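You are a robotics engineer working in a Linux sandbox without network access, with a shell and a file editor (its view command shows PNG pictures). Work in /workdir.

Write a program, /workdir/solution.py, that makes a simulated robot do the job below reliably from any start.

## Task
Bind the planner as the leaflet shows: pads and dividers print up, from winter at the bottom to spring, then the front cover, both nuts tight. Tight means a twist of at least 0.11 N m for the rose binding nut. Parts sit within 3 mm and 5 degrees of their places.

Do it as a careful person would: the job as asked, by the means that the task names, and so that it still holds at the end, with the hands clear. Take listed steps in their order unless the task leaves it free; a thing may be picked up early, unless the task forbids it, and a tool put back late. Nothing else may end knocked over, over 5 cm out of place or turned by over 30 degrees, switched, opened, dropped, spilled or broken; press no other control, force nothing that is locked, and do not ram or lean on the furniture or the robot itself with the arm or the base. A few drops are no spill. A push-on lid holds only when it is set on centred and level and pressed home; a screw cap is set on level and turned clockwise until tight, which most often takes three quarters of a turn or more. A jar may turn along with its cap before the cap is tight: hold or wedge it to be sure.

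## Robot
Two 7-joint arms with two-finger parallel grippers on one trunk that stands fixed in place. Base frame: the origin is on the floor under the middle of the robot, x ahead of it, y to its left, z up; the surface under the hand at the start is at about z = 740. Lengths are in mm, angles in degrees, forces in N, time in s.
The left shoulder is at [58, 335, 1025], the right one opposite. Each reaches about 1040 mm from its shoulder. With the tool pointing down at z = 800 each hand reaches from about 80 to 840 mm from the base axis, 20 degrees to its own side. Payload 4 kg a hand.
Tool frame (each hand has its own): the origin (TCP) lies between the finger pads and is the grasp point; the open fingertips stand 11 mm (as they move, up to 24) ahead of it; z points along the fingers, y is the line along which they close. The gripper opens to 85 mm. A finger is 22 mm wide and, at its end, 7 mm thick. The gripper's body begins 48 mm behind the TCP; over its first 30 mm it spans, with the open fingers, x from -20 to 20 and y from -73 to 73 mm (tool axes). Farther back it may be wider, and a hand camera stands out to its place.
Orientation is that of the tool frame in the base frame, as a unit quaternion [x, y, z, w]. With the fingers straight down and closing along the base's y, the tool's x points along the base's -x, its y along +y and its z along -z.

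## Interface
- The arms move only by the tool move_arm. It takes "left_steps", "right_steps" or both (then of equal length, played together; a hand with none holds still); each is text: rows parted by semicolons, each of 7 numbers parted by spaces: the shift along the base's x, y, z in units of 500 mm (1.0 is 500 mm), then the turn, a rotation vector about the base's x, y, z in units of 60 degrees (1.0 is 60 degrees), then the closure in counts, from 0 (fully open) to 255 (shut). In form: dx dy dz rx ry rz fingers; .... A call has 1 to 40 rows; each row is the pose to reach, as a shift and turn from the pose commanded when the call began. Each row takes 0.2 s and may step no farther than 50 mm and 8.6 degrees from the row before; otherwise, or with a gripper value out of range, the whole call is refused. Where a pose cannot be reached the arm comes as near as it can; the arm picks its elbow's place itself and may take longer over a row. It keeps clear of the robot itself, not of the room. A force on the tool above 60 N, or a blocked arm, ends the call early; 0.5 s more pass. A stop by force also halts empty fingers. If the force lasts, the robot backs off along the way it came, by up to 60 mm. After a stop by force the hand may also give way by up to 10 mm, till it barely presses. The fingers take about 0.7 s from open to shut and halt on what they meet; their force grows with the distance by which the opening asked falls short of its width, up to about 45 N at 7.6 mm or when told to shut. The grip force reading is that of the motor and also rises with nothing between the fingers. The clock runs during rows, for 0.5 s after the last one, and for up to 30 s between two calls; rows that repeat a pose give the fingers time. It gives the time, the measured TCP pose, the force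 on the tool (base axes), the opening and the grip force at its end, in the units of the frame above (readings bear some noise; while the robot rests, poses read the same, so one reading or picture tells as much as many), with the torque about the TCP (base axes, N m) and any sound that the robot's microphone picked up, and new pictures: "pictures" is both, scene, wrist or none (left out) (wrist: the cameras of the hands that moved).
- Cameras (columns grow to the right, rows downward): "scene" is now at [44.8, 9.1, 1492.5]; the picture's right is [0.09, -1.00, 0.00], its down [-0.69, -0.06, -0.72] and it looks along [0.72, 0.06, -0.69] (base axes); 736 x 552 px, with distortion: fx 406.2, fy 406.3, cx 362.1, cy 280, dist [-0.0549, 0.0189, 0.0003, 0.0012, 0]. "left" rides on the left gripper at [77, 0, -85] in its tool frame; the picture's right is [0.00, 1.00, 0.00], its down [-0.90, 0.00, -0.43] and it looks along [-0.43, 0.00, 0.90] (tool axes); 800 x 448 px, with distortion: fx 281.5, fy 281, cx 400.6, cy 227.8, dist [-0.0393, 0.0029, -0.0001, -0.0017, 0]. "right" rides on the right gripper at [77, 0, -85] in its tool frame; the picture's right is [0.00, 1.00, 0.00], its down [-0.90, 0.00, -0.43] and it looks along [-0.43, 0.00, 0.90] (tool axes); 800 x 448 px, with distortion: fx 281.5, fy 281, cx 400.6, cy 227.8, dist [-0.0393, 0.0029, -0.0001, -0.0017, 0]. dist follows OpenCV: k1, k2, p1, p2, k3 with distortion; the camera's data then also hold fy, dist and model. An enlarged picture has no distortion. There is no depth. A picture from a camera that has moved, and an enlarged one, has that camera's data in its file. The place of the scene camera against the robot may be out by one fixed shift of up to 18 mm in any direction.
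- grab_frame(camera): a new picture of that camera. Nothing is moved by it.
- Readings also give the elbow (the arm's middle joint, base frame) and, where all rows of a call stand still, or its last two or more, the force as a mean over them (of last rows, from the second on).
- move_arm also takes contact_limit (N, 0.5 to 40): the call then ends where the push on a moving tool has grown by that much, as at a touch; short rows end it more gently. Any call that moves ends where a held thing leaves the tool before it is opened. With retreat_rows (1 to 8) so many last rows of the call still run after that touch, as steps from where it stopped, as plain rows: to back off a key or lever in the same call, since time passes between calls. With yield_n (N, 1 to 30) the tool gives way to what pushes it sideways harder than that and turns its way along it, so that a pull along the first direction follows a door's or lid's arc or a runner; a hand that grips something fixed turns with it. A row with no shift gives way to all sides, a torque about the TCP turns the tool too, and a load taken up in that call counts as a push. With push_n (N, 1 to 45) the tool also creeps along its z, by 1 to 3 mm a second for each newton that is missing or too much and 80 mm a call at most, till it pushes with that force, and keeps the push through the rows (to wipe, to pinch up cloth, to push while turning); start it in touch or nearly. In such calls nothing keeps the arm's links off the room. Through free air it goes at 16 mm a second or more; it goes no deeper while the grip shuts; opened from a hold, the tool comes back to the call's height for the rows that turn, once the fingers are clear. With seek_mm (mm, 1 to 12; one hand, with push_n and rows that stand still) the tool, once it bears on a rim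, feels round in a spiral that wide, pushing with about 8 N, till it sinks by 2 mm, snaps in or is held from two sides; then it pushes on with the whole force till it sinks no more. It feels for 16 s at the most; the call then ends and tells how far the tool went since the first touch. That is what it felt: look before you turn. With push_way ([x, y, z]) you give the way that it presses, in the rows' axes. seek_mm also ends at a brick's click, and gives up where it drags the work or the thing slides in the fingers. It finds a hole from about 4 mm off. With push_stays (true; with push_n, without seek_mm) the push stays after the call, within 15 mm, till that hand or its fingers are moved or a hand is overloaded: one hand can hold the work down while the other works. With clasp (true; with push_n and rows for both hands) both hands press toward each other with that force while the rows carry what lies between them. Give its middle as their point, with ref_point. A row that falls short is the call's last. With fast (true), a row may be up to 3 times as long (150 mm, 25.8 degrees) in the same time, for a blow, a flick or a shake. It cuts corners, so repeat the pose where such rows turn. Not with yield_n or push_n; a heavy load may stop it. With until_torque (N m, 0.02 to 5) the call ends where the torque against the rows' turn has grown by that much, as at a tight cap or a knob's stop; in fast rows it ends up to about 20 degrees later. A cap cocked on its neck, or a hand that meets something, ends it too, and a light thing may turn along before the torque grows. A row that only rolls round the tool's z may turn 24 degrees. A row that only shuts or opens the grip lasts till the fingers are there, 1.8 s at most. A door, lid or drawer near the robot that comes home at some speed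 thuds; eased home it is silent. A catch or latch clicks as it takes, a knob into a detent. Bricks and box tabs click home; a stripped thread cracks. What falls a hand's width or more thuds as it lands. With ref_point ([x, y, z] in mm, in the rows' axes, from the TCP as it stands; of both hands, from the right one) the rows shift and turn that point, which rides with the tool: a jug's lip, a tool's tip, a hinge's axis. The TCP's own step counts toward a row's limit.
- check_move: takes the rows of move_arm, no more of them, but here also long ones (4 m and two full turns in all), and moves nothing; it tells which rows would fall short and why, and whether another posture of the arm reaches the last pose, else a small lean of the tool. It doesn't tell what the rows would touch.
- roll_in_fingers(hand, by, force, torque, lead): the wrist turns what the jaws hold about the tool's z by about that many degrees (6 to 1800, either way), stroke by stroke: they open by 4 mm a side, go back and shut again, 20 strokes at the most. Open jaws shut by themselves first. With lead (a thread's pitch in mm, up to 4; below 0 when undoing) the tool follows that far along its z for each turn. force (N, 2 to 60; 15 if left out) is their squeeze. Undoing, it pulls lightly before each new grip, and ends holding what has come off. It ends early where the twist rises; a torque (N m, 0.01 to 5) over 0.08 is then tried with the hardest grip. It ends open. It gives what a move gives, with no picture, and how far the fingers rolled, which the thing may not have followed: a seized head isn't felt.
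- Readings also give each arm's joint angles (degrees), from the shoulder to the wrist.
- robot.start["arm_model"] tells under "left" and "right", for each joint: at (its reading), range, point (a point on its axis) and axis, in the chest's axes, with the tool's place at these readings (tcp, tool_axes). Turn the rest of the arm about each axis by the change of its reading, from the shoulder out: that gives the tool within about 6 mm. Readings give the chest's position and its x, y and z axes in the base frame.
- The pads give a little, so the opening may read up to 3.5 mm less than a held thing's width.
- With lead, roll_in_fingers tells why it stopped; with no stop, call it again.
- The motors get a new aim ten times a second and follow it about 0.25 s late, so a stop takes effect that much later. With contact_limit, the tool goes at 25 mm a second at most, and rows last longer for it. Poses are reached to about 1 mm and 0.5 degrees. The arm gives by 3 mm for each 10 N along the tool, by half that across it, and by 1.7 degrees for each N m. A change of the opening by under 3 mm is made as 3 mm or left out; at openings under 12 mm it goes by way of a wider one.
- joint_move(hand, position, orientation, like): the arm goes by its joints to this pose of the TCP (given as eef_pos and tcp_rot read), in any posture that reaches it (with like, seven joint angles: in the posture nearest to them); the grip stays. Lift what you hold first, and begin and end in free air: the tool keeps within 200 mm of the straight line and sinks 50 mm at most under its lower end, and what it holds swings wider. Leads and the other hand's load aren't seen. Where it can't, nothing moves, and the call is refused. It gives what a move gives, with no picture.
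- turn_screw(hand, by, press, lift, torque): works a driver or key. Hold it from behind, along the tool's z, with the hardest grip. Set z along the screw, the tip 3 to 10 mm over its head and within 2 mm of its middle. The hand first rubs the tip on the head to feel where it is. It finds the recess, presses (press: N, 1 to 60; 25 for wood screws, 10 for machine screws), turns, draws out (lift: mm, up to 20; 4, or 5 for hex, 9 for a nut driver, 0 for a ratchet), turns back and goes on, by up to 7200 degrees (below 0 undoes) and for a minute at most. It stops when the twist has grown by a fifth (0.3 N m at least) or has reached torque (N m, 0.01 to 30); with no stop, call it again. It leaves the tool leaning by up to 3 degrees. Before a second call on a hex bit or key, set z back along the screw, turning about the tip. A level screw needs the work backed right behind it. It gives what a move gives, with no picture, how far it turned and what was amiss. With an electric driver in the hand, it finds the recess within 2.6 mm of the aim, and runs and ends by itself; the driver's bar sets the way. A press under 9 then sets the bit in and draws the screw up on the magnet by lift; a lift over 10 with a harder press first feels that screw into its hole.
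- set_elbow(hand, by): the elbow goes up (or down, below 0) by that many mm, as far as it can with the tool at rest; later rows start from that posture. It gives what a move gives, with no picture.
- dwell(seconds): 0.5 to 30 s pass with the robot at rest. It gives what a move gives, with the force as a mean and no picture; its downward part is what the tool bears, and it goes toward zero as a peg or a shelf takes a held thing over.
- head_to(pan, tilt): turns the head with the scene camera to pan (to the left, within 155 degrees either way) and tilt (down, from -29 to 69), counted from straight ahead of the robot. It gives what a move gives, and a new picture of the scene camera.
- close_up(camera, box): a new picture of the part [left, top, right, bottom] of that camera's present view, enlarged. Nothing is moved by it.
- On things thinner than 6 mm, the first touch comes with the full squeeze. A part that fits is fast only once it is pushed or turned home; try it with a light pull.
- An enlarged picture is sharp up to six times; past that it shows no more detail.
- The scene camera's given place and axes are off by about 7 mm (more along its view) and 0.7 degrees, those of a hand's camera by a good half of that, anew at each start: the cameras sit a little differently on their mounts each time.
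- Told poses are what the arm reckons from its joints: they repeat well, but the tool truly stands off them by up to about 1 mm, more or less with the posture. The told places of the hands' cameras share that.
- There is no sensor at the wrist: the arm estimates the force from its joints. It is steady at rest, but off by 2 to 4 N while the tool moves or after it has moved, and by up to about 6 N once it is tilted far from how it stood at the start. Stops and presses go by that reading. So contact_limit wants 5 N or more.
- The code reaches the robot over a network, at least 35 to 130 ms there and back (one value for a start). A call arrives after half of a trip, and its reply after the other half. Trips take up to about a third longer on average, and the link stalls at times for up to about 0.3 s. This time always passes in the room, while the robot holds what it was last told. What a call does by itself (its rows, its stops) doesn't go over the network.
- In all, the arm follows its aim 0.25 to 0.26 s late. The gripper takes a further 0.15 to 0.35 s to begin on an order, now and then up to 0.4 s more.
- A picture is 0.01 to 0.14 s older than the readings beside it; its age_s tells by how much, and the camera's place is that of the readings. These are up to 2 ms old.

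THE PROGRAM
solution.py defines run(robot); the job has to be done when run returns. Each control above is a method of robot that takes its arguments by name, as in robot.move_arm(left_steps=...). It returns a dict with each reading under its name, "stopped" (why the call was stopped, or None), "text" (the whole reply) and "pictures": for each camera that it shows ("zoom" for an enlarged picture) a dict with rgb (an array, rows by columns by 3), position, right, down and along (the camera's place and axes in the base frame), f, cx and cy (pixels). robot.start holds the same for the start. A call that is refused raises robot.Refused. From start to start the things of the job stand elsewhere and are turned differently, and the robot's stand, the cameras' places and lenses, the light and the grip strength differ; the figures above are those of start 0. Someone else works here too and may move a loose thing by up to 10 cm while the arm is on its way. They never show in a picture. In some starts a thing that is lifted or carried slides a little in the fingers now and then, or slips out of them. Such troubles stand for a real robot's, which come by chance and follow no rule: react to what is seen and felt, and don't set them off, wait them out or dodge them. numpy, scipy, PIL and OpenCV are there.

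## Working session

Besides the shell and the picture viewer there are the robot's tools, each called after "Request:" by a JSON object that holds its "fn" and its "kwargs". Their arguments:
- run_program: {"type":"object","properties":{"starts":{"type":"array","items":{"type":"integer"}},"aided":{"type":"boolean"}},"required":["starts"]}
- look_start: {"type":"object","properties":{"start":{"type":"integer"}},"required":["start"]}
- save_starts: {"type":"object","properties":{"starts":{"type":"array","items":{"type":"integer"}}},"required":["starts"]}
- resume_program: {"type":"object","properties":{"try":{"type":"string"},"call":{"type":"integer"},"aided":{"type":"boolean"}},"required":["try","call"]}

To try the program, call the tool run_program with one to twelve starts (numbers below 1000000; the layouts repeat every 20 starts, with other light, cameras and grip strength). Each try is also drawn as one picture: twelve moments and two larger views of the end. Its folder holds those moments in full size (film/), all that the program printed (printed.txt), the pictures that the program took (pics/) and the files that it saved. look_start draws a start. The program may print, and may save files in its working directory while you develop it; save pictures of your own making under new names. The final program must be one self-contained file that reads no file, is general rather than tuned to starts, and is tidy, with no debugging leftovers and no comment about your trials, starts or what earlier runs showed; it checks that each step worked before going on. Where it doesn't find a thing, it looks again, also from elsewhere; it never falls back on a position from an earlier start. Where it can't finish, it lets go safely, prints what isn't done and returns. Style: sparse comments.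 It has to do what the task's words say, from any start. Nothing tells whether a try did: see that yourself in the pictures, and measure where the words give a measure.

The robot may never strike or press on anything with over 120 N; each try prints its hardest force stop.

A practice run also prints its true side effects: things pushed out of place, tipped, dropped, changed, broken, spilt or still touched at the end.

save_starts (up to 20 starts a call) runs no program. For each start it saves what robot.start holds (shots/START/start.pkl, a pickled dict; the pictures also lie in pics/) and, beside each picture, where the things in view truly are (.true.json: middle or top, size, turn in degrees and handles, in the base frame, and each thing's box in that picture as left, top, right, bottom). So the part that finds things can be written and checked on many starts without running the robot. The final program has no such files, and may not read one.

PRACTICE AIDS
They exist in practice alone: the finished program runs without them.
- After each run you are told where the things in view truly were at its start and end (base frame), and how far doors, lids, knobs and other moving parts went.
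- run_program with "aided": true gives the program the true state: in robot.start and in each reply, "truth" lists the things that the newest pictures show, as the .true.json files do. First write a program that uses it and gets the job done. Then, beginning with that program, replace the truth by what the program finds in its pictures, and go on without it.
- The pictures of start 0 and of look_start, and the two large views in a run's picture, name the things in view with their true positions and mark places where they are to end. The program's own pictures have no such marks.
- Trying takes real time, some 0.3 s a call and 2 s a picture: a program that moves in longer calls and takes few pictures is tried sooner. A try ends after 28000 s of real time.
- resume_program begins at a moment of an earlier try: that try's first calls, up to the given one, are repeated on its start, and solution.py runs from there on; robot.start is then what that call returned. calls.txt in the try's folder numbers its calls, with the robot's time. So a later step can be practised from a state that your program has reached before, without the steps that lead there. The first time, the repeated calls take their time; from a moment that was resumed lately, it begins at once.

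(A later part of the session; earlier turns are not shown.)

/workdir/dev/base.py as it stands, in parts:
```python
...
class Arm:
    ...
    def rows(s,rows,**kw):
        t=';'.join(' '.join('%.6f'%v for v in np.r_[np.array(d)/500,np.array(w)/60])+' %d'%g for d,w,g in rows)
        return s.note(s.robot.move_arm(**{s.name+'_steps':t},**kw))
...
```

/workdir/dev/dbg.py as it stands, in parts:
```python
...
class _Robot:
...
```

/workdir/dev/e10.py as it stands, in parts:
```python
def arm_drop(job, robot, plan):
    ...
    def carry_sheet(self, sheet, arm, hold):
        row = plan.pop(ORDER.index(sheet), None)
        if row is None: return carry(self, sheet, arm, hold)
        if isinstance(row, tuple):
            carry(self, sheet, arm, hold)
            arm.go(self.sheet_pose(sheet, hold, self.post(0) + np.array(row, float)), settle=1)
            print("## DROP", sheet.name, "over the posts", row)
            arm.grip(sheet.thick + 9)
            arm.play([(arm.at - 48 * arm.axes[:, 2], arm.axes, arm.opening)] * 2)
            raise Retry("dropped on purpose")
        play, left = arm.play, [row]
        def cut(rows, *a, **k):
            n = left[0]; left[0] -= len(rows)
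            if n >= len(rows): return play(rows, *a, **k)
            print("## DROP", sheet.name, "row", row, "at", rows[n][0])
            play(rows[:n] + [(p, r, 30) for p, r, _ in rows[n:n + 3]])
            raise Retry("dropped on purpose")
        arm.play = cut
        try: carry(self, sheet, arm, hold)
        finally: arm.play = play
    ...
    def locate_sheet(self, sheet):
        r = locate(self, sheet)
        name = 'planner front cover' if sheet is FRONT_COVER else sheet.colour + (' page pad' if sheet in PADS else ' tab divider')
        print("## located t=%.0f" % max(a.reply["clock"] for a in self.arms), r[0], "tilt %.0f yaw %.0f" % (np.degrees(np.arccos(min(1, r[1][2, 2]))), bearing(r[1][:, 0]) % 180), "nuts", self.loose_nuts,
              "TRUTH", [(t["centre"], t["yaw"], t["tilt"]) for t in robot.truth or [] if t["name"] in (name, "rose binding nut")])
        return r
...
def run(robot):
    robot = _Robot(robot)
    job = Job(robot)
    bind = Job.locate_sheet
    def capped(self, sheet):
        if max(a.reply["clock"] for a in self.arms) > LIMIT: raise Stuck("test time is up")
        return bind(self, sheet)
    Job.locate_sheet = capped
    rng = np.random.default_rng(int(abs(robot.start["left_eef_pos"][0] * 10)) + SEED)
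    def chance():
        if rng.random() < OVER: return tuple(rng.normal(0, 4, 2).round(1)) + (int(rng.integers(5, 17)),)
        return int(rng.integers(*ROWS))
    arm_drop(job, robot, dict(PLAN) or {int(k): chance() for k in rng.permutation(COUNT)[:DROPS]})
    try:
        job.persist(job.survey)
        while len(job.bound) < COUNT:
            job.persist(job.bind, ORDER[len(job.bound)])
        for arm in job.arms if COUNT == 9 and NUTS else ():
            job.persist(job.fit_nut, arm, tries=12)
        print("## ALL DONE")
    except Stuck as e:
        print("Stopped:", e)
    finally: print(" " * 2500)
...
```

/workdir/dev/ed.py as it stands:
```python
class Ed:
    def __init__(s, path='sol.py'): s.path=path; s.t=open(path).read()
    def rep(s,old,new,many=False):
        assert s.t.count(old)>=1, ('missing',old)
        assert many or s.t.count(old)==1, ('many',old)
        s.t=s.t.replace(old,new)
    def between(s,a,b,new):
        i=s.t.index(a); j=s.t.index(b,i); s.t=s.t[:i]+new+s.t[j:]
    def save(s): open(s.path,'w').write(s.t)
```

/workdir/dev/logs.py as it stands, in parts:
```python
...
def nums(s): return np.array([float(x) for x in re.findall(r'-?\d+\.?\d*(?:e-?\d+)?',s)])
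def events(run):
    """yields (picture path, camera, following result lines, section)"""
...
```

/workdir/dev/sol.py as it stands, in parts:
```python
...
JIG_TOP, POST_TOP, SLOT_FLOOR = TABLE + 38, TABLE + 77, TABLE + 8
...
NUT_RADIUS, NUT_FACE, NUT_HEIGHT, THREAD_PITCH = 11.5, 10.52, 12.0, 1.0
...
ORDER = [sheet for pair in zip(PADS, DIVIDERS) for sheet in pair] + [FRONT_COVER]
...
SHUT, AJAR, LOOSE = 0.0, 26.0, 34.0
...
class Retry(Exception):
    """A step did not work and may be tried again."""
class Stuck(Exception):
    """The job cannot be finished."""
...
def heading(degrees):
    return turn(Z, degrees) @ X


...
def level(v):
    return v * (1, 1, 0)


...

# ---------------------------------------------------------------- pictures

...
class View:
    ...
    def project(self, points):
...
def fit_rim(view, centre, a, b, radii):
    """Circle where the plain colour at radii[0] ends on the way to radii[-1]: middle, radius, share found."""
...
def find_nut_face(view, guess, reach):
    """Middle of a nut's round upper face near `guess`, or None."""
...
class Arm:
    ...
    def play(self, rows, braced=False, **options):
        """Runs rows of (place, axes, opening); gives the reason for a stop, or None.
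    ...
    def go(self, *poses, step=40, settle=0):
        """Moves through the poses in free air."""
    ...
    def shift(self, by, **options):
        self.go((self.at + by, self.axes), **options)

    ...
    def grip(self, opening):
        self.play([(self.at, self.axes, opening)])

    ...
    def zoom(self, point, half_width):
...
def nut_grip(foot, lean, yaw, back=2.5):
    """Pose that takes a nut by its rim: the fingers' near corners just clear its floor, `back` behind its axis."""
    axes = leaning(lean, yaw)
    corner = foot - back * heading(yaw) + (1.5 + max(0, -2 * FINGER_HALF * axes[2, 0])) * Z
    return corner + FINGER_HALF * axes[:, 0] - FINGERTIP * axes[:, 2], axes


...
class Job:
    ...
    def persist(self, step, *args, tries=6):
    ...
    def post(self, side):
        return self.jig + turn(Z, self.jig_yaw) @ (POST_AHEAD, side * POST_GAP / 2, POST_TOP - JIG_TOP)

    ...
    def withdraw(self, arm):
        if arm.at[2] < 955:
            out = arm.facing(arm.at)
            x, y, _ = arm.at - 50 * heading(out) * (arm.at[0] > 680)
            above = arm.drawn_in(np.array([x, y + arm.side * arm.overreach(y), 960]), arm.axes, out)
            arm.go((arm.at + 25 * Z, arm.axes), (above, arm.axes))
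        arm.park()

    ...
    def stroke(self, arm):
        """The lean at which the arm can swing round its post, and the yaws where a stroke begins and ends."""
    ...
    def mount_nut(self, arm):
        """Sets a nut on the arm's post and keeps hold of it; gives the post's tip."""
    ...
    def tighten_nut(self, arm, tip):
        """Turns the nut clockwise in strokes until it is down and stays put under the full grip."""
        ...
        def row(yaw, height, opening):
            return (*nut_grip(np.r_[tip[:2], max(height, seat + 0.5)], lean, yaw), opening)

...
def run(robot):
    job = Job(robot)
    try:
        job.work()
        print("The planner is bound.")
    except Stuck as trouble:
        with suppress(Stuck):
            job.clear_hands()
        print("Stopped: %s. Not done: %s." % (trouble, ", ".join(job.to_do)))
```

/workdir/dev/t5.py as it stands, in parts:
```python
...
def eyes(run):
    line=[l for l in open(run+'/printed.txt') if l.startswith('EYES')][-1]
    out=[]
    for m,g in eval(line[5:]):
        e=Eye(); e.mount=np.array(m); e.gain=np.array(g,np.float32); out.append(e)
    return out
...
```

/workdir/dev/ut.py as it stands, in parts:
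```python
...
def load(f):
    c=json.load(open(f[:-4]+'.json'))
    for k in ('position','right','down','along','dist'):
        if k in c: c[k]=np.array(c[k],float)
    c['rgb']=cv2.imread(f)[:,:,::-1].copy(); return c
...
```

View /workdir/v/a.png

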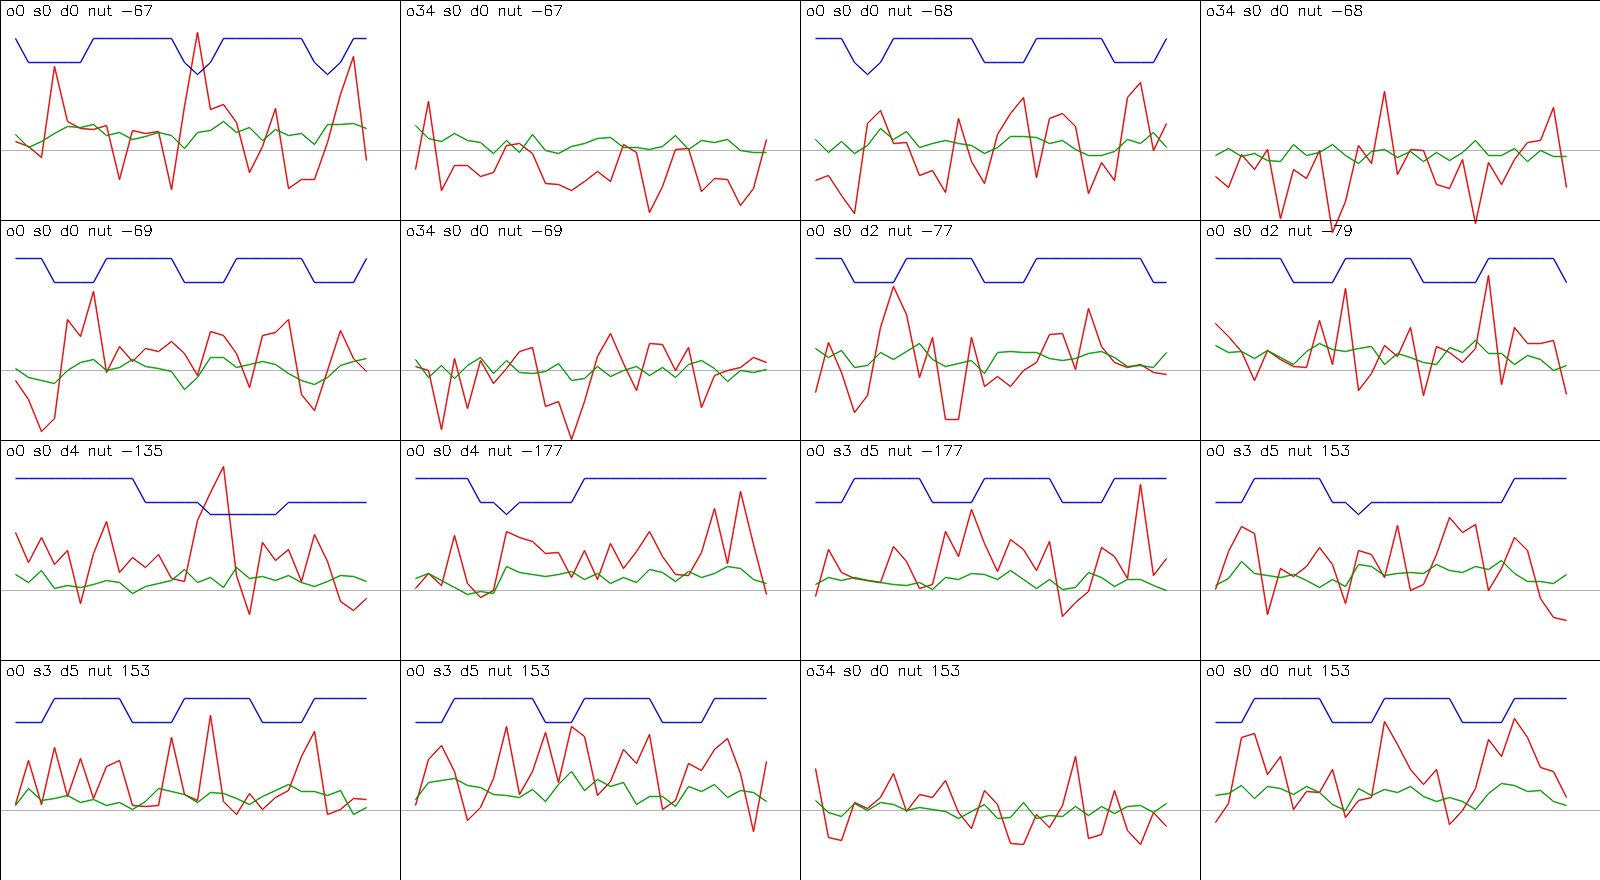

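```bash
cd /workdir; python3 - <<'E'
import pickle,glob,numpy as np
L=pickle.load(open(glob.glob('/workdir/runs/026_start30/**/log.pkl',recursive=True)[0],'rb'))
base=np.concatenate([r[:,2] for o,s,d,y,r in L if o>0]); print('open %.3f +- %.3f'%(base.mean(),base.std()/len(base)**.5))
ph={k:[] for k in range(-4,6)}
for o,s,d,y,r in L:
    if o==0 and d==0:
        for i in range(1,len(r)):
            if r[i,1]>22.7>r[i-1,1]:
                for k in ph:
                    if 0<=i+k<len(r): ph[k].append(r[i+k,2]-base.mean())
print(' '.join('%d:%.2f±%.2f'%(3*k,np.mean(v),np.std(v)/len(v)**.5) for k,v in ph.items()))
E
cd dev; python3 - <<'E'
from ed import Ed
e=Ed()
e.rep('''        for arm in self.arms:
            self.persist(self.fit_nut, arm, tries=12)
            self.tight.append(arm)
''','''        # The second nut squeezes the stack and so eases the first, which is therefore tightened once more.
        self.persist(self.fit_nut, self.arms[0], tries=12)
        for arm in self.arms[::-1]:
            self.persist(self.fit_nut, arm, tries=12)
            self.tight.append(arm)
''')
e.rep('''            self.capped[arm] = self.mount_nut(arm)
        self.tighten_nut(arm, self.capped[arm])
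''','''            self.hover(arm, self.post(arm.side))
            face = self.face_on_post(arm, self.post(arm.side), POST_TOP - 2)
            self.capped[arm] = self.mount_nut(arm) if face is None else np.r_[face[:2], POST_TOP]
        self.tighten_nut(arm, self.capped[arm])

    def hover(self, arm, tip):
        """Brings the open fingers just above where a nut on that post would be."""
        at, axes = nut_grip(tip + 13 * Z, *self.stroke(arm)[:2])
        arm.opening = LOOSE
        arm.go((at + 25 * Z, axes), (at, axes), settle=2)
''')
e.rep('''            if face is not None and np.linalg.norm(level(face - tip)) < 1.0 and face[2] < POST_TOP + NUT_HEIGHT + 1:
''','''            if face is None or np.linalg.norm(level(face - tip)) < 1.6:
''')
e.rep('''    def nut_level(self, arm, tip, guess):
        """Height of the underside of the nut on that post."""
        for half_width in (40, 60):
            face = find_nut_face(arm.zoom(tip, half_width), np.r_[tip[:2], guess + NUT_HEIGHT], 5)
            if face is not None and np.linalg.norm(level(face - tip)) < 3:
                return face[2] - NUT_HEIGHT
        del self.capped[arm]
        raise Retry("the %s nut is not on its post" % arm.name)
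''','''    @staticmethod
    def face_on_post(arm, tip, foot):
        for half_width, lower in ((40, 0), (60, 4)):
            face = find_nut_face(arm.zoom(tip, half_width), np.r_[tip[:2], foot - lower + NUT_HEIGHT], 5)
            if face is not None and np.linalg.norm(level(face - tip)) < 3.5:
                return face
        return None

    def nut_level(self, arm, tip, guess):
        """Height of the underside of the nut on that post."""
        face = self.face_on_post(arm, tip, guess)
        if face is None:
            del self.capped[arm]
            raise Retry("the %s nut is not on its post" % arm.name)
        return face[2] - NUT_HEIGHT
''')
e.rep('''            at, axes, arm.opening = row(start, foot, LOOSE)
            arm.go((at + 40 * Z, axes), (at + 15 * Z, axes), settle=2)
''','''            self.hover(arm, tip)
''')
e.rep('''                    if arm is not first:
                        self.withdraw(arm)
                    return spot[0]''','''                    self.withdraw(arm)
                    return spot[0]''')
e.save()
E
grep -n "def tighten_nut" -A38 sol.py | grep -n "seat"; grep -h "find_nut_face" ../runs/023_start31/printed.txt | head -8
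```

```text
open -0.043 +- 0.010
-12:-0.04±0.03 -9:0.09±0.04 -6:0.20±0.04 -3:0.20±0.03 0:0.19±0.05 3:0.15±0.03 6:0.10±0.04 9:0.11±0.02 12:0.09±0.04 15:0.05±0.04
5:1649-        seat, foot, levels = self.stack_top, POST_TOP - 2, []
8:1652-            return (*nut_grip(np.r_[tip[:2], max(height, seat + 0.5)], lean, yaw), opening)
28:1672-                foot = self.nut_level(arm, tip, max(foot, seat))
32:1676-                if len(levels) > 2 and levels[-3] - foot < (start - end) / 100 and foot < seat + 2.5:
   = find_nut_face [698.31  66.39 752.01]
   = find_nut_face [833.85   1.2  835.2 ]
   = find_nut_face [855.26   9.64 830.14]
   = find_nut_face [843.44   9.51 845.86]
   = find_nut_face [674.95 -92.59 751.07]
   = find_nut_face [834.82   1.83 835.3 ]
   = find_nut_face [834.26   1.29 835.58]
   = find_nut_face [835.34   1.47 836.22]
```

```bash
cd /workdir/dev; cat > t16.py <<'E'
import sys,logs,sol,cv2,numpy as np
from sol import *
from PIL import Image
np.set_printoptions(precision=2, suppress=True, linewidth=200)
ims=[]
for run,idx in (('31',(1,2,3,5)),('21',(2,5)),('26',(2,6))):
    run='../runs/023_start'+run; eyes=logs.eyes(run)
    ev=[e for e in logs.events(run) if any('find_nut_face' in l for l in e[2])]
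    for i in idx:
        e=ev[i]; v=logs.load(e[0],eyes[e[1]]); f=logs.nums([l for l in e[2] if 'find_nut_face' in l][0])
        im=(v.raw*255).astype(np.uint8).copy()
        for a in range(0,360,15): cv2.circle(im,tuple(v.project(f+NUT_FACE*heading(a)).round().astype(int)),1,(0,255,0),-1)
        u,w=v.project(f).astype(int); ims.append(np.pad(im,((200,200),(200,200),(0,0)))[w+20:w+380,u:u+400]); print(f,fit_rim(v,f,X,Y,np.linspace(7.5,13,111))[1:])
Image.fromarray(np.vstack([np.hstack(ims[:4]),np.hstack(ims[4:])])).save('/workdir/v/a.png')
E
python3 t16.py
```

```text
[833.85   1.2  835.2 ] (np.float64(10.514478900693565), np.float64(0.7083333333333334))
[855.26   9.64 830.14] (np.float64(10.516171344954406), np.float64(0.75))
[843.44   9.51 845.86] (np.float64(10.527128806882962), np.float64(0.8958333333333334))
[834.82   1.83 835.3 ] (np.float64(10.523776015691553), np.float64(0.8333333333333334))
[805.7   59.77 824.87] (np.float64(10.514854985078143), np.float64(0.9166666666666666))
[805.44  60.38 823.07] (np.float64(10.519189813972751), np.float64(0.9166666666666666))
[857.1    9.89 826.96] (np.float64(10.519642064349839), np.float64(0.8958333333333334))
[856.72  10.41 823.9 ] (np.float64(10.518848243814807), np.float64(0.8333333333333334))
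```

View /workdir/v/a.png

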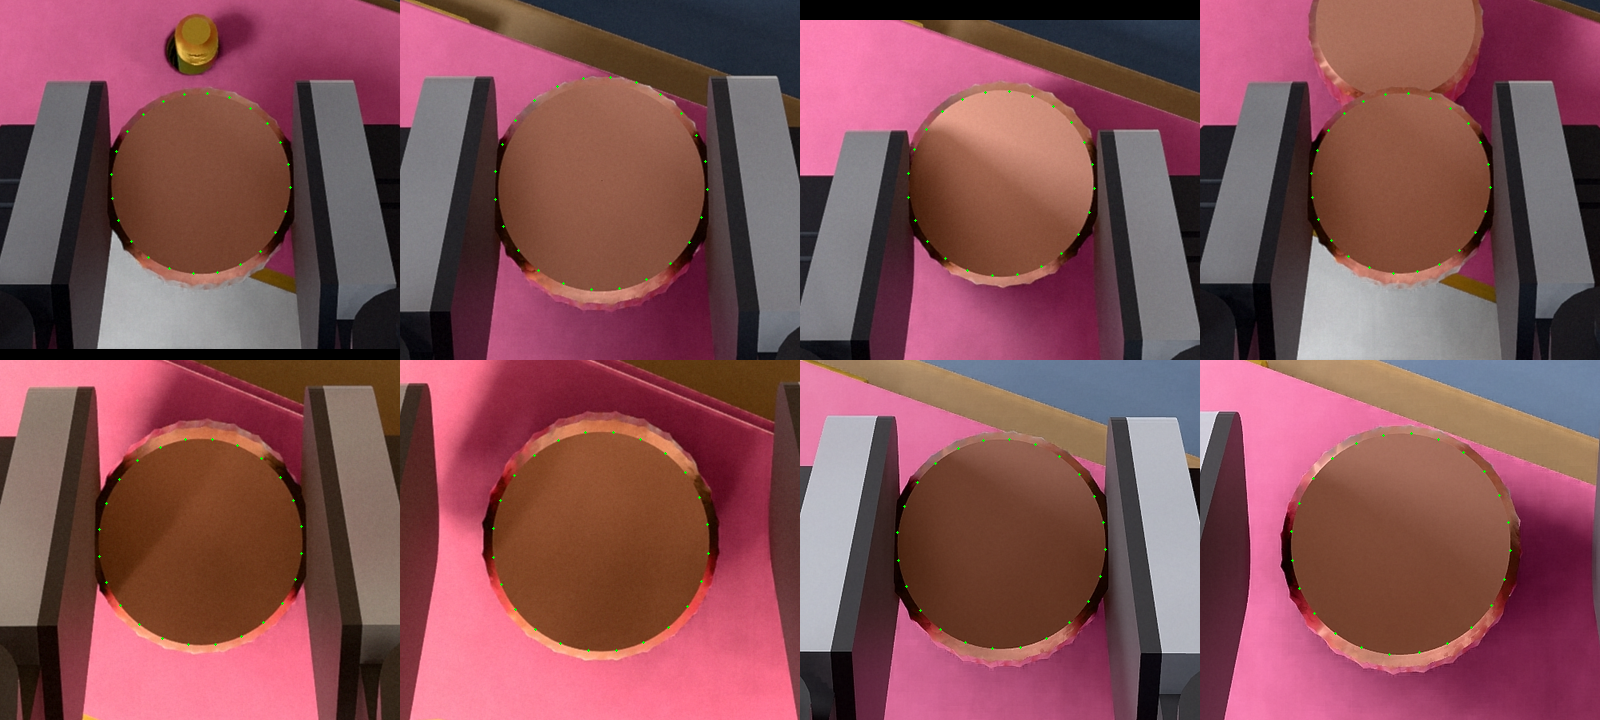

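```bash
cd /workdir/dev; python3 - <<'E'
from ed import Ed
e=Ed()
e.rep('''levels[-3] - foot < (start - end) / 100 and foot < seat + 2.5:''','''np.ptp(levels[-3:]) < (start - end) / 100 and foot < seat + 4.5:''')
e.save()
E
cat > e14.py <<'E'


def run(robot):
    robot = _Robot(robot)
    job = Job(robot)
    rng = np.random.default_rng(int(np.asarray(robot.start["pictures"]["scene"]["rgb"]).sum()) + SEED)
    plan = {a.name: [int(rng.integers(*ROWS)) for _ in range(DROPS)] for a in job.arms}
    fetch = Job.fetch_nut
    def nuts(): return [(t["centre"], t["tilt"]) for t in robot.truth or [] if t["name"] == "rose binding nut"]
    def fetch_nut(self, arm, lean):
        if max(a.reply["clock"] for a in self.arms) > LIMIT: raise Stuck("test time is up")
        nut = fetch(self, arm, lean)
        if plan[arm.name]:
            row = plan[arm.name].pop(); play, left = arm.play, [row]
            def cut(rows, *a, **k):
                n = left[0]; left[0] -= len(rows)
                if n >= len(rows): return play(rows, *a, **k)
                print("## DROP nut row", row, "at", rows[n][0])
                del arm.play
                play(rows[:n] + [(p, r, 30) for p, r, _ in rows[n:n + 3]])
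                raise Retry("dropped on purpose")
            arm.play = cut
        return nut
    Job.fetch_nut = fetch_nut
    inspect = Job.inspect_nut
    def inspect_nut(self, arm, foot):
        r = inspect(self, arm, foot); print("## seen", r and (r.foot, r.bore), "TRUTH", nuts()); return r
    Job.inspect_nut = inspect_nut
    def tighten_nut(self, arm, tip):
        print("## ON POST", arm.name, nuts()); arm.grip(LOOSE); arm.shift(45 * Z); self.withdraw(arm)
    Job.tighten_nut = tighten_nut
    try:
        job.persist(job.survey)
        while len(job.bound) < COUNT:
            job.persist(job.bind, ORDER[len(job.bound)])
        for arm in job.arms:
            job.persist(job.fit_nut, arm, tries=DROPS + 4)
        print("## ALL DONE")
    except Stuck as e:
        print("Stopped:", e)
    finally: print(" " * 2500)
E
(cat sol.py dbg.py e14.py; echo 'SEED, COUNT, LIMIT, ROWS, DROPS = 1, 9, 1100, (1, 11), 2') > ../solution.py
```

```text
(no output)
```

Request:
{"fn": "run_program", "kwargs": {"starts": [12,13,16,19], "aided": true}}

```text
start 12: the program ran to its end; ended at 772 s after 495 calls; force stops 0; side effects: none; picture: runs/027_start12/film.png
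truly, at the start (base frame, mm): blue page pad middle [757.0, -281.0, 800.0], turned -3.0 degrees; blue tab divider middle [689.0, 331.0, 807.0], turned -157.0 degrees; orange page pad middle [761.0, -201.0, 800.0], turned -3.0 degrees; orange tab divider middle [737.0, 221.0, 807.0], turned -157.0 degrees; yellow page pad middle [755.0, -321.0, 800.0], turned -3.0 degrees; yellow tab divider middle [674.0, 368.0, 807.0], turned -157.0 degrees; green page pad middle [759.0, -241.0, 800.0], turned -3.0 degrees; green tab divider middle [721.0, 258.0, 807.0], turned -157.0 degrees; planner front cover middle [705.0, 295.0, 804.0], turned -157.0 degrees; rose binding nut middle [600.0, 141.0, 746.0], turned -86.0 degrees; rose binding nut middle [619.0, -149.0, 746.0], turned 23.0 degrees; teal earbud case middle [605.0, 610.0, 752.0], turned -20.0 degrees; pink travel mouse middle [620.0, 695.0, 755.0], turned -4.0 degrees; orange battery case middle [700.0, 620.0, 750.0], turned -10.0 degrees; pad rack middle [758.0, -261.0, 771.0], turned -93.0 degrees; grey action camera middle [732.0, 704.0, 761.0], turned 5.0 degrees
truly, at the end (base frame, mm): blue page pad middle [764.0, 19.0, 780.0], turned -90.0 degrees; blue tab divider middle [758.0, 21.0, 784.0], turned -91.0 degrees; orange page pad middle [764.0, 20.0, 787.0], turned -90.0 degrees; orange tab divider middle [758.0, 20.0, 791.0], turned -90.0 degrees; yellow page pad middle [764.0, 19.0, 794.0], turned -90.0 degrees; yellow tab divider middle [758.0, 20.0, 798.0], turned -90.0 degrees; green page pad middle [764.0, 19.0, 801.0], turned -90.0 degrees; green tab divider middle [757.0, 19.0, 805.0], turned -90.0 degrees; planner front cover middle [764.0, 19.0, 807.0], turned -90.0 degrees; rose binding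 nut middle [806.0, 59.0, 821.0], turned 30.0 degrees; rose binding nut middle [733.0, -162.0, 752.0], turned -158.0 degrees; tab rack middle [705.0, 295.0, 771.0], turned -67.0 degrees; pad rack middle [758.0, -261.0, 771.0], turned -93.0 degrees; planner back cover middle [765.0, 19.0, 796.0], turned -90.0 degrees; teal earbud case middle [605.0, 610.0, 752.0], turned -20.0 degrees; orange battery case middle [700.0, 620.0, 750.0], turned -10.0 degrees

start 13: the program ran to its end; ended at 691 s after 440 calls; force stops 0; side effects: plan nut0 on the floor; picture: runs/027_start13/film.png
truly, at the start (base frame, mm): blue page pad middle [729.0, -278.0, 800.0], turned 29.0 degrees; blue tab divider middle [751.0, 326.0, 807.0], turned 155.0 degrees; orange page pad middle [690.0, -208.0, 800.0], turned 29.0 degrees; orange tab divider middle [701.0, 217.0, 807.0], turned 155.0 degrees; yellow page pad middle [748.0, -313.0, 800.0], turned 29.0 degrees; yellow tab divider middle [768.0, 362.0, 807.0], turned 155.0 degrees; green page pad middle [710.0, -243.0, 800.0], turned 29.0 degrees; green tab divider middle [718.0, 253.0, 807.0], turned 155.0 degrees; planner front cover middle [735.0, 289.0, 804.0], turned 155.0 degrees; rose binding nut middle [660.0, -43.0, 746.0], turned 157.0 degrees; rose binding nut middle [619.0, 30.0, 746.0], turned 117.0 degrees; teal earbud case middle [605.0, 560.0, 752.0], turned -20.0 degrees; pink travel mouse middle [620.0, 645.0, 755.0], turned -4.0 degrees; pad rack middle [719.0, -260.0, 771.0], turned -61.0 degrees; orange battery case middle [700.0, 570.0, 750.0], turned -10.0 degrees; grey action camera middle [732.0, 654.0, 761.0], turned 5.0 degrees
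truly, at the end (base frame, mm): blue page pad middle [766.0, -31.0, 780.0], turned -90.0 degrees; blue tab divider middle [759.0, -31.0, 784.0], turned -90.0 degrees; orange page pad middle [765.0, -31.0, 787.0], turned -90.0 degrees; orange tab divider middle [759.0, -31.0, 791.0], turned -90.0 degrees; yellow page pad middle [765.0, -31.0, 794.0], turned -91.0 degrees; yellow tab divider middle [758.0, -31.0, 798.0], turned -91.0 degrees; green page pad middle [765.0, -31.0, 801.0], turned -91.0 degrees; green tab divider middle [758.0, -31.0, 805.0], turned -91.0 degrees; planner front cover middle [765.0, -31.0, 807.0], turned -90.0 degrees; rose binding nut middle [378.0, -564.0, 13.0], turned 174.0 degrees; rose binding nut middle [806.0, 9.0, 821.0], turned -175.0 degrees; pad rack middle [719.0, -260.0, 771.0], turned -61.0 degrees; tab rack middle [735.0, 290.0, 771.0], turned -115.0 degrees; teal earbud case middle [605.0, 560.0, 752.0], turned -20.0 degrees; planner back cover middle [765.0, -31.0, 796.0], turned -90.0 degrees; orange battery case middle [700.0, 570.0, 750.0], turned -10.0 degrees

start 16: the program ran to its end; ended at 619 s after 385 calls; force stops 0; side effects: none; picture: runs/027_start16/film.png
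truly, at the start (base frame, mm): blue page pad middle [744.0, -366.0, 800.0], turned -27.0 degrees; blue tab divider middle [730.0, 252.0, 807.0], turned 153.0 degrees; orange page pad middle [780.0, -295.0, 800.0], turned -27.0 degrees; orange tab divider middle [675.0, 146.0, 807.0], turned 153.0 degrees; yellow page pad middle [726.0, -402.0, 800.0], turned -27.0 degrees; yellow tab divider middle [748.0, 288.0, 807.0], turned 153.0 degrees; green page pad middle [762.0, -331.0, 800.0], turned -27.0 degrees; green tab divider middle [693.0, 181.0, 807.0], turned 153.0 degrees; planner front cover middle [712.0, 217.0, 804.0], turned 153.0 degrees; rose binding nut middle [658.0, -64.0, 746.0], turned -10.0 degrees; rose binding nut middle [622.0, -19.0, 746.0], turned 96.0 degrees; tab rack middle [712.0, 217.0, 771.0], turned -117.0 degrees; planner back cover middle [765.0, -80.0, 796.0], turned -90.0 degrees; pad rack middle [753.0, -348.0, 771.0], turned -117.0 degrees; planner leaflet middle [943.0, 42.0, 873.0], turned -91.0 degrees
truly, at the end (base frame, mm): blue page pad middle [766.0, -81.0, 780.0], turned -90.0 degrees; blue tab divider middle [758.0, -80.0, 784.0], turned -90.0 degrees; orange page pad middle [765.0, -80.0, 787.0], turned -90.0 degrees; orange tab divider middle [758.0, -81.0, 791.0], turned -90.0 degrees; yellow page pad middle [765.0, -80.0, 794.0], turned -90.0 degrees; yellow tab divider middle [758.0, -81.0, 798.0], turned -90.0 degrees; green page pad middle [765.0, -80.0, 801.0], turned -90.0 degrees; green tab divider middle [758.0, -80.0, 805.0], turned -90.0 degrees; planner front cover middle [765.0, -80.0, 807.0], turned -90.0 degrees; rose binding nut middle [806.0, -121.0, 821.0], turned 46.0 degrees; rose binding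 nut middle [806.0, -41.0, 821.0], turned 130.0 degrees; tab rack middle [712.0, 217.0, 771.0], turned -117.0 degrees; pad rack middle [753.0, -348.0, 771.0], turned -117.0 degrees; teal earbud case middle [605.0, 510.0, 752.0], turned -20.0 degrees; planner back cover middle [765.0, -81.0, 796.0], turned -90.0 degrees; orange battery case middle [700.0, 520.0, 750.0], turned -10.0 degrees

start 19: the program ran to its end; ended at 690 s after 431 calls; force stops 0; side effects: none; picture: runs/027_start19/film.png
truly, at the start (base frame, mm): blue page pad middle [727.0, -187.0, 800.0], turned 13.0 degrees; blue tab divider middle [745.0, 412.0, 807.0], turned 168.0 degrees; orange page pad middle [708.0, -109.0, 800.0], turned 13.0 degrees; orange tab divider middle [719.0, 295.0, 807.0], turned 168.0 degrees; yellow page pad middle [736.0, -225.0, 800.0], turned 13.0 degrees; yellow tab divider middle [753.0, 451.0, 807.0], turned 168.0 degrees; green page pad middle [718.0, -148.0, 800.0], turned 13.0 degrees; green tab divider middle [728.0, 334.0, 807.0], turned 168.0 degrees; planner front cover middle [736.0, 373.0, 804.0], turned 168.0 degrees; rose binding nut middle [733.0, 142.0, 746.0], turned -15.0 degrees; rose binding nut middle [622.0, 10.0, 746.0], turned 121.0 degrees; pad rack middle [722.0, -167.0, 771.0], turned -77.0 degrees; tab rack middle [736.0, 373.0, 771.0], turned -102.0 degrees
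truly, at the end (base frame, mm): blue page pad middle [815.0, 69.0, 780.0], turned -90.0 degrees; blue tab divider middle [808.0, 69.0, 784.0], turned -90.0 degrees; orange page pad middle [815.0, 69.0, 787.0], turned -90.0 degrees; orange tab divider middle [809.0, 69.0, 791.0], turned -90.0 degrees; yellow page pad middle [815.0, 69.0, 794.0], turned -90.0 degrees; yellow tab divider middle [809.0, 69.0, 798.0], turned -90.0 degrees; green page pad middle [815.0, 69.0, 801.0], turned -90.0 degrees; green tab divider middle [808.0, 69.0, 805.0], turned -90.0 degrees; planner front cover middle [815.0, 69.0, 807.0], turned -90.0 degrees; rose binding nut middle [856.0, 109.0, 821.0], turned 45.0 degrees; rose binding nut middle [847.0, 54.0, 815.0], turned -88.0 degrees; tab rack middle [736.0, 374.0, 771.0], turned -102.0 degrees; pad rack middle [722.0, -167.0, 771.0], turned -77.0 degrees; planner back cover middle [815.0, 69.0, 796.0], turned -90.0 degrees
```

```bash
cd /workdir; cat dev/brief.sh; for s in 12 19; do echo ==== $s; dev/brief.sh runs/027_start$s 200 | tail -70; done
```

```text
#!/bin/bash
# condensed log
grep -E "^##|Trying|While|STOP|SOUND|REFUSED|Stopped|bound|Traceback|Error|= plan_|= drag_spot|= in_slot|= has_dropped_home True|= find_stray" "$1/printed.txt" | grep -vE "carry_sheet|thread_sheet|## in_slot|## has_drop|## clear_hands|## plan_|## drag_spot|## read_sheet|## lift_sheet|as much as was asked" | sed -E 's/ T\[[^]]*\]//; s/array//g; s/  +/ /g' | cut -c1-${2:-200}
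==== 12
## seen (([584.36, 19.82, 740. ]), ([-0., -0., -1.])) TRUTH [([585.0, 19.0, 746.0], 0), ([619.0, -149.0, 746.0], 0)]
## pick_nut (left, [584.36 19.82 740. ], (83.65, 30, -30.91, 2.50))
## DROP nut row 8 at [694.99 37.66 860.8 ]
Trying again: dropped on purpose
## mount_nut (left)
## inspect_nut (left, [709. 39. 809.])
## seen (([708.66, 38.16, 809. ]), ([-0., -0., -1.])) TRUTH [([709.0, 38.0, 815.0], 0), ([619.0, -149.0, 746.0], 0)]
## pick_nut (left, [708.66 38.16 809. ], (61.38, 30, -24.52, 2.50))
## ON POST left [([806.0, 59.0, 821.0], 0), ([619.0, -149.0, 746.0], 0)]
## mount_nut (right)
## inspect_nut (right, [ 619. -148.5 740. ])
## seen (([ 618.27, -149.63, 740. ]), ([-0., -0., -1.])) TRUTH [([806.0, 59.0, 821.0], 0), ([619.0, -149.0, 746.0], 0)]
## pick_nut (right, [ 618.27 -149.63 740. ], (53.51, 30, 18.31, 2.50))
## DROP nut row 1 at [ 614.6 -151.1 803.42]
Trying again: dropped on purpose
## mount_nut (right)
## inspect_nut (right, [ 619. -153. 740.])
## seen (([ 619.46, -153.47, 740. ]), ([-0., -0., -1.])) TRUTH [([806.0, 59.0, 821.0], 0), ([620.0, -153.0, 746.0], 0)]
## pick_nut (right, [ 619.46 -153.47 740. ], (52.21, 30, 17.92, 2.50))
## DROP nut row 10 at [769.18 -61.06 863.03]
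Trying again: dropped on purpose
## mount_nut (right)
## inspect_nut (right, [ 734.5 -165. 740. ])
## seen None TRUTH [([806.0, 59.0, 821.0], 0), ([733.0, -162.0, 752.0], 90)]
## inspect_nut (right, [ 733. -160.5 740. ])
## seen None TRUTH [([806.0, 59.0, 821.0], 0), ([733.0, -162.0, 752.0], 90)]
## inspect_nut (right, [698.5 -10.5 809. ])
## seen None TRUTH [([806.0, 59.0, 821.0], 0), ([733.0, -162.0, 752.0], 90)]
## inspect_nut (right, [ 733. -169.5 740. ])
## seen None TRUTH [([806.0, 59.0, 821.0], 0), ([733.0, -162.0, 752.0], 90)]
## inspect_nut (right, [698.5 18. 809. ])
## seen None TRUTH [([806.0, 59.0, 821.0], 0), ([733.0, -162.0, 752.0], 90)]
Trying again: no loose nut was found
## mount_nut (right)
## inspect_nut (right, [ 734.5 -165. 740. ])
## seen None TRUTH [([806.0, 59.0, 821.0], 0), ([733.0, -162.0, 752.0], 90)]
## inspect_nut (right, [ 733. -160.5 740. ])
## seen None TRUTH [([806.0, 59.0, 821.0], 0), ([733.0, -162.0, 752.0], 90)]
## inspect_nut (right, [700. -12. 809.])
## seen None TRUTH [([806.0, 59.0, 821.0], 0), ([733.0, -162.0, 752.0], 90)]
## inspect_nut (right, [ 733. -169.5 740. ])
## seen None TRUTH [([806.0, 59.0, 821.0], 0), ([733.0, -162.0, 752.0], 90)]
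## inspect_nut (right, [698.5 18. 809. ])
## seen None TRUTH [([806.0, 59.0, 821.0], 0), ([733.0, -162.0, 752.0], 90)]
Trying again: no loose nut was found
## mount_nut (right)
## inspect_nut (right, [ 734.5 -165. 740. ])
## seen None TRUTH [([806.0, 59.0, 821.0], 0), ([733.0, -162.0, 752.0], 90)]
## inspect_nut (right, [ 733. -160.5 740. ])
## seen None TRUTH [([806.0, 59.0, 821.0], 0), ([733.0, -162.0, 752.0], 90)]
## inspect_nut (right, [698.5 -10.5 809. ])
## seen None TRUTH [([806.0, 59.0, 821.0], 0), ([733.0, -162.0, 752.0], 90)]
## inspect_nut (right, [ 733. -169.5 740. ])
## seen None TRUTH [([806.0, 59.0, 821.0], 0), ([733.0, -162.0, 752.0], 90)]
## inspect_nut (right, [698.5 18. 809. ])
## seen None TRUTH [([806.0, 59.0, 821.0], 0), ([733.0, -162.0, 752.0], 90)]
Trying again: no loose nut was found
## mount_nut (right)
## inspect_nut (right, [ 734.5 -165. 740. ])
## seen None TRUTH [([806.0, 59.0, 821.0], 0), ([733.0, -162.0, 752.0], 90)]
## inspect_nut (right, [ 733. -160.5 740. ])
## seen None TRUTH [([806.0, 59.0, 821.0], 0), ([733.0, -162.0, 752.0], 90)]
## inspect_nut (right, [698.5 -10.5 809. ])
## seen None TRUTH [([806.0, 59.0, 821.0], 0), ([733.0, -162.0, 752.0], 90)]
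## inspect_nut (right, [ 733. -169.5 740. ])
## seen None TRUTH [([806.0, 59.0, 821.0], 0), ([733.0, -162.0, 752.0], 90)]
## inspect_nut (right, [698.5 18. 809. ])
## seen None TRUTH [([806.0, 59.0, 821.0], 0), ([733.0, -162.0, 752.0], 90)]
Trying again: no loose nut was found
Stopped: no loose nut was found
==== 19
## survey ()
## bind (winter pad)
## bind (winter divider)
## bind (autumn pad)
## bind (autumn divider)
## bind (summer pad)
## bind (summer divider)
## bind (spring pad)
## bind (spring divider)
## bind (front cover)
## mount_nut (left)
## inspect_nut (left, [734.5 142.5 740. ])
## seen (([733.32, 142.69, 740. ]), ([-0., -0., -1.])) TRUTH [([733.0, 142.0, 746.0], 0), ([622.0, 10.0, 746.0], 0)]
## rearrange_nut (left, Nut(foot=([733.32, 142.69, 740. ]), bore=([-0., -0., -1.])))
## free_spot (left, 20)
## pick_nut (left, [733.32 142.69 740. ], (4.95, 20, 4.10, 16))
## inspect_nut (left, [639.53 130.67 740. ])
## seen (([639.38, 131.68, 740. ]), ([-0., -0., -1.])) TRUTH [([639.0, 131.0, 746.0], 0), ([622.0, 10.0, 746.0], 0)]
## pick_nut (left, [639.38 131.68 740. ], (76.45, 35, -19.28, 2.50))
Trying again: the fingers did not close on the nut
## mount_nut (left)
## inspect_nut (left, [694. 162. 740.])
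## seen (([693.12, 162.07, 740. ]), ([-0., -0., -1.])) TRUTH [([693.0, 161.0, 746.0], 0), ([622.0, 10.0, 746.0], 0)]
## pick_nut (left, [693.12 162.07 740. ], (33.88, 35, -15.23, 2.50))
## DROP nut row 7 at [757.46 130.66 860.44]
Trying again: dropped on purpose
## mount_nut (left)
## inspect_nut (left, [772. 127.5 809. ])
## seen (([771.25, 130.17, 809. ]), ([-0., -0., -1.])) TRUTH [([771.0, 129.0, 815.0], 0), ([622.0, 10.0, 746.0], 0)]
## pick_nut (left, [771.25 130.17 809. ], (58.10, 35, -16.02, 2.50))
## DROP nut row 4 at [797.15 114.63 860.1 ]
Trying again: dropped on purpose
## mount_nut (left)
## inspect_nut (left, [796. 115.5 809. ])
## seen (([797.61, 117.75, 817.25]), ([-0., -0., -1.])) TRUTH [([799.0, 117.0, 815.0], 0), ([622.0, 10.0, 746.0], 0)]
## pick_nut (left, [797.61 117.75 817.25], (30.79, 35, -16.37, 2.50))
Trying again: the fingers did not close on the nut
## mount_nut (left)
## inspect_nut (left, [808. 133.5 809. ])
## seen (([808.17, 136.89, 809. ]), ([-0., -0., -1.])) TRUTH [([808.0, 136.0, 815.0], 0), ([622.0, 10.0, 746.0], 0)]
## pick_nut (left, [808.17 136.89 809. ], (26.38, 35, -14.79, 2.50))
## ON POST left [([856.0, 109.0, 821.0], 0), ([622.0, 10.0, 746.0], 0)]
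## mount_nut (right)
## inspect_nut (right, [622. 12. 740.])
## seen (([621.95, 11.03, 740. ]), ([-0., -0., -1.])) TRUTH [([856.0, 109.0, 821.0], 0), ([622.0, 10.0, 746.0], 0)]
## pick_nut (right, [621.95 11.03 740. ], (28.78, 42, 31.53, 2.50))
## DROP nut row 9 at [753.97 2.99 860.62]
Trying again: dropped on purpose
## mount_nut (right)
## inspect_nut (right, [758.5 12. 809. ])
## seen (([761.1 , 12.42, 809. ]), ([-0., -0., -1.])) TRUTH [([856.0, 109.0, 821.0], 0), ([761.0, 11.0, 815.0], 0)]
## pick_nut (right, [761.1 12.42 809. ], (64.95, 42, 26.30, 2.50))
## DROP nut row 10 at [846.75 16.1 849.46]
Trying again: dropped on purpose
## mount_nut (right)
## inspect_nut (right, [853. 21. 809.])
## seen None TRUTH [([856.0, 109.0, 821.0], 0), ([850.0, 20.0, 819.0], 25)]
## inspect_nut (right, [745. 39. 809.])
## seen None TRUTH [([856.0, 109.0, 821.0], 0), ([850.0, 20.0, 819.0], 25)]
## inspect_nut (right, [850. 19.5 809. ])
## seen (([849.24, 19.2 , 809. ]), ([-0., -0., -1.])) TRUTH [([856.0, 109.0, 821.0], 0), ([850.0, 20.0, 819.0], 25)]
## pick_nut (right, [849.24 19.2 809. ], (3.07, 42, 54.12, 2.50))
## ON POST right [([856.0, 109.0, 821.0], 0), ([857.0, 32.0, 826.0], 26)]
## ALL DONE
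```

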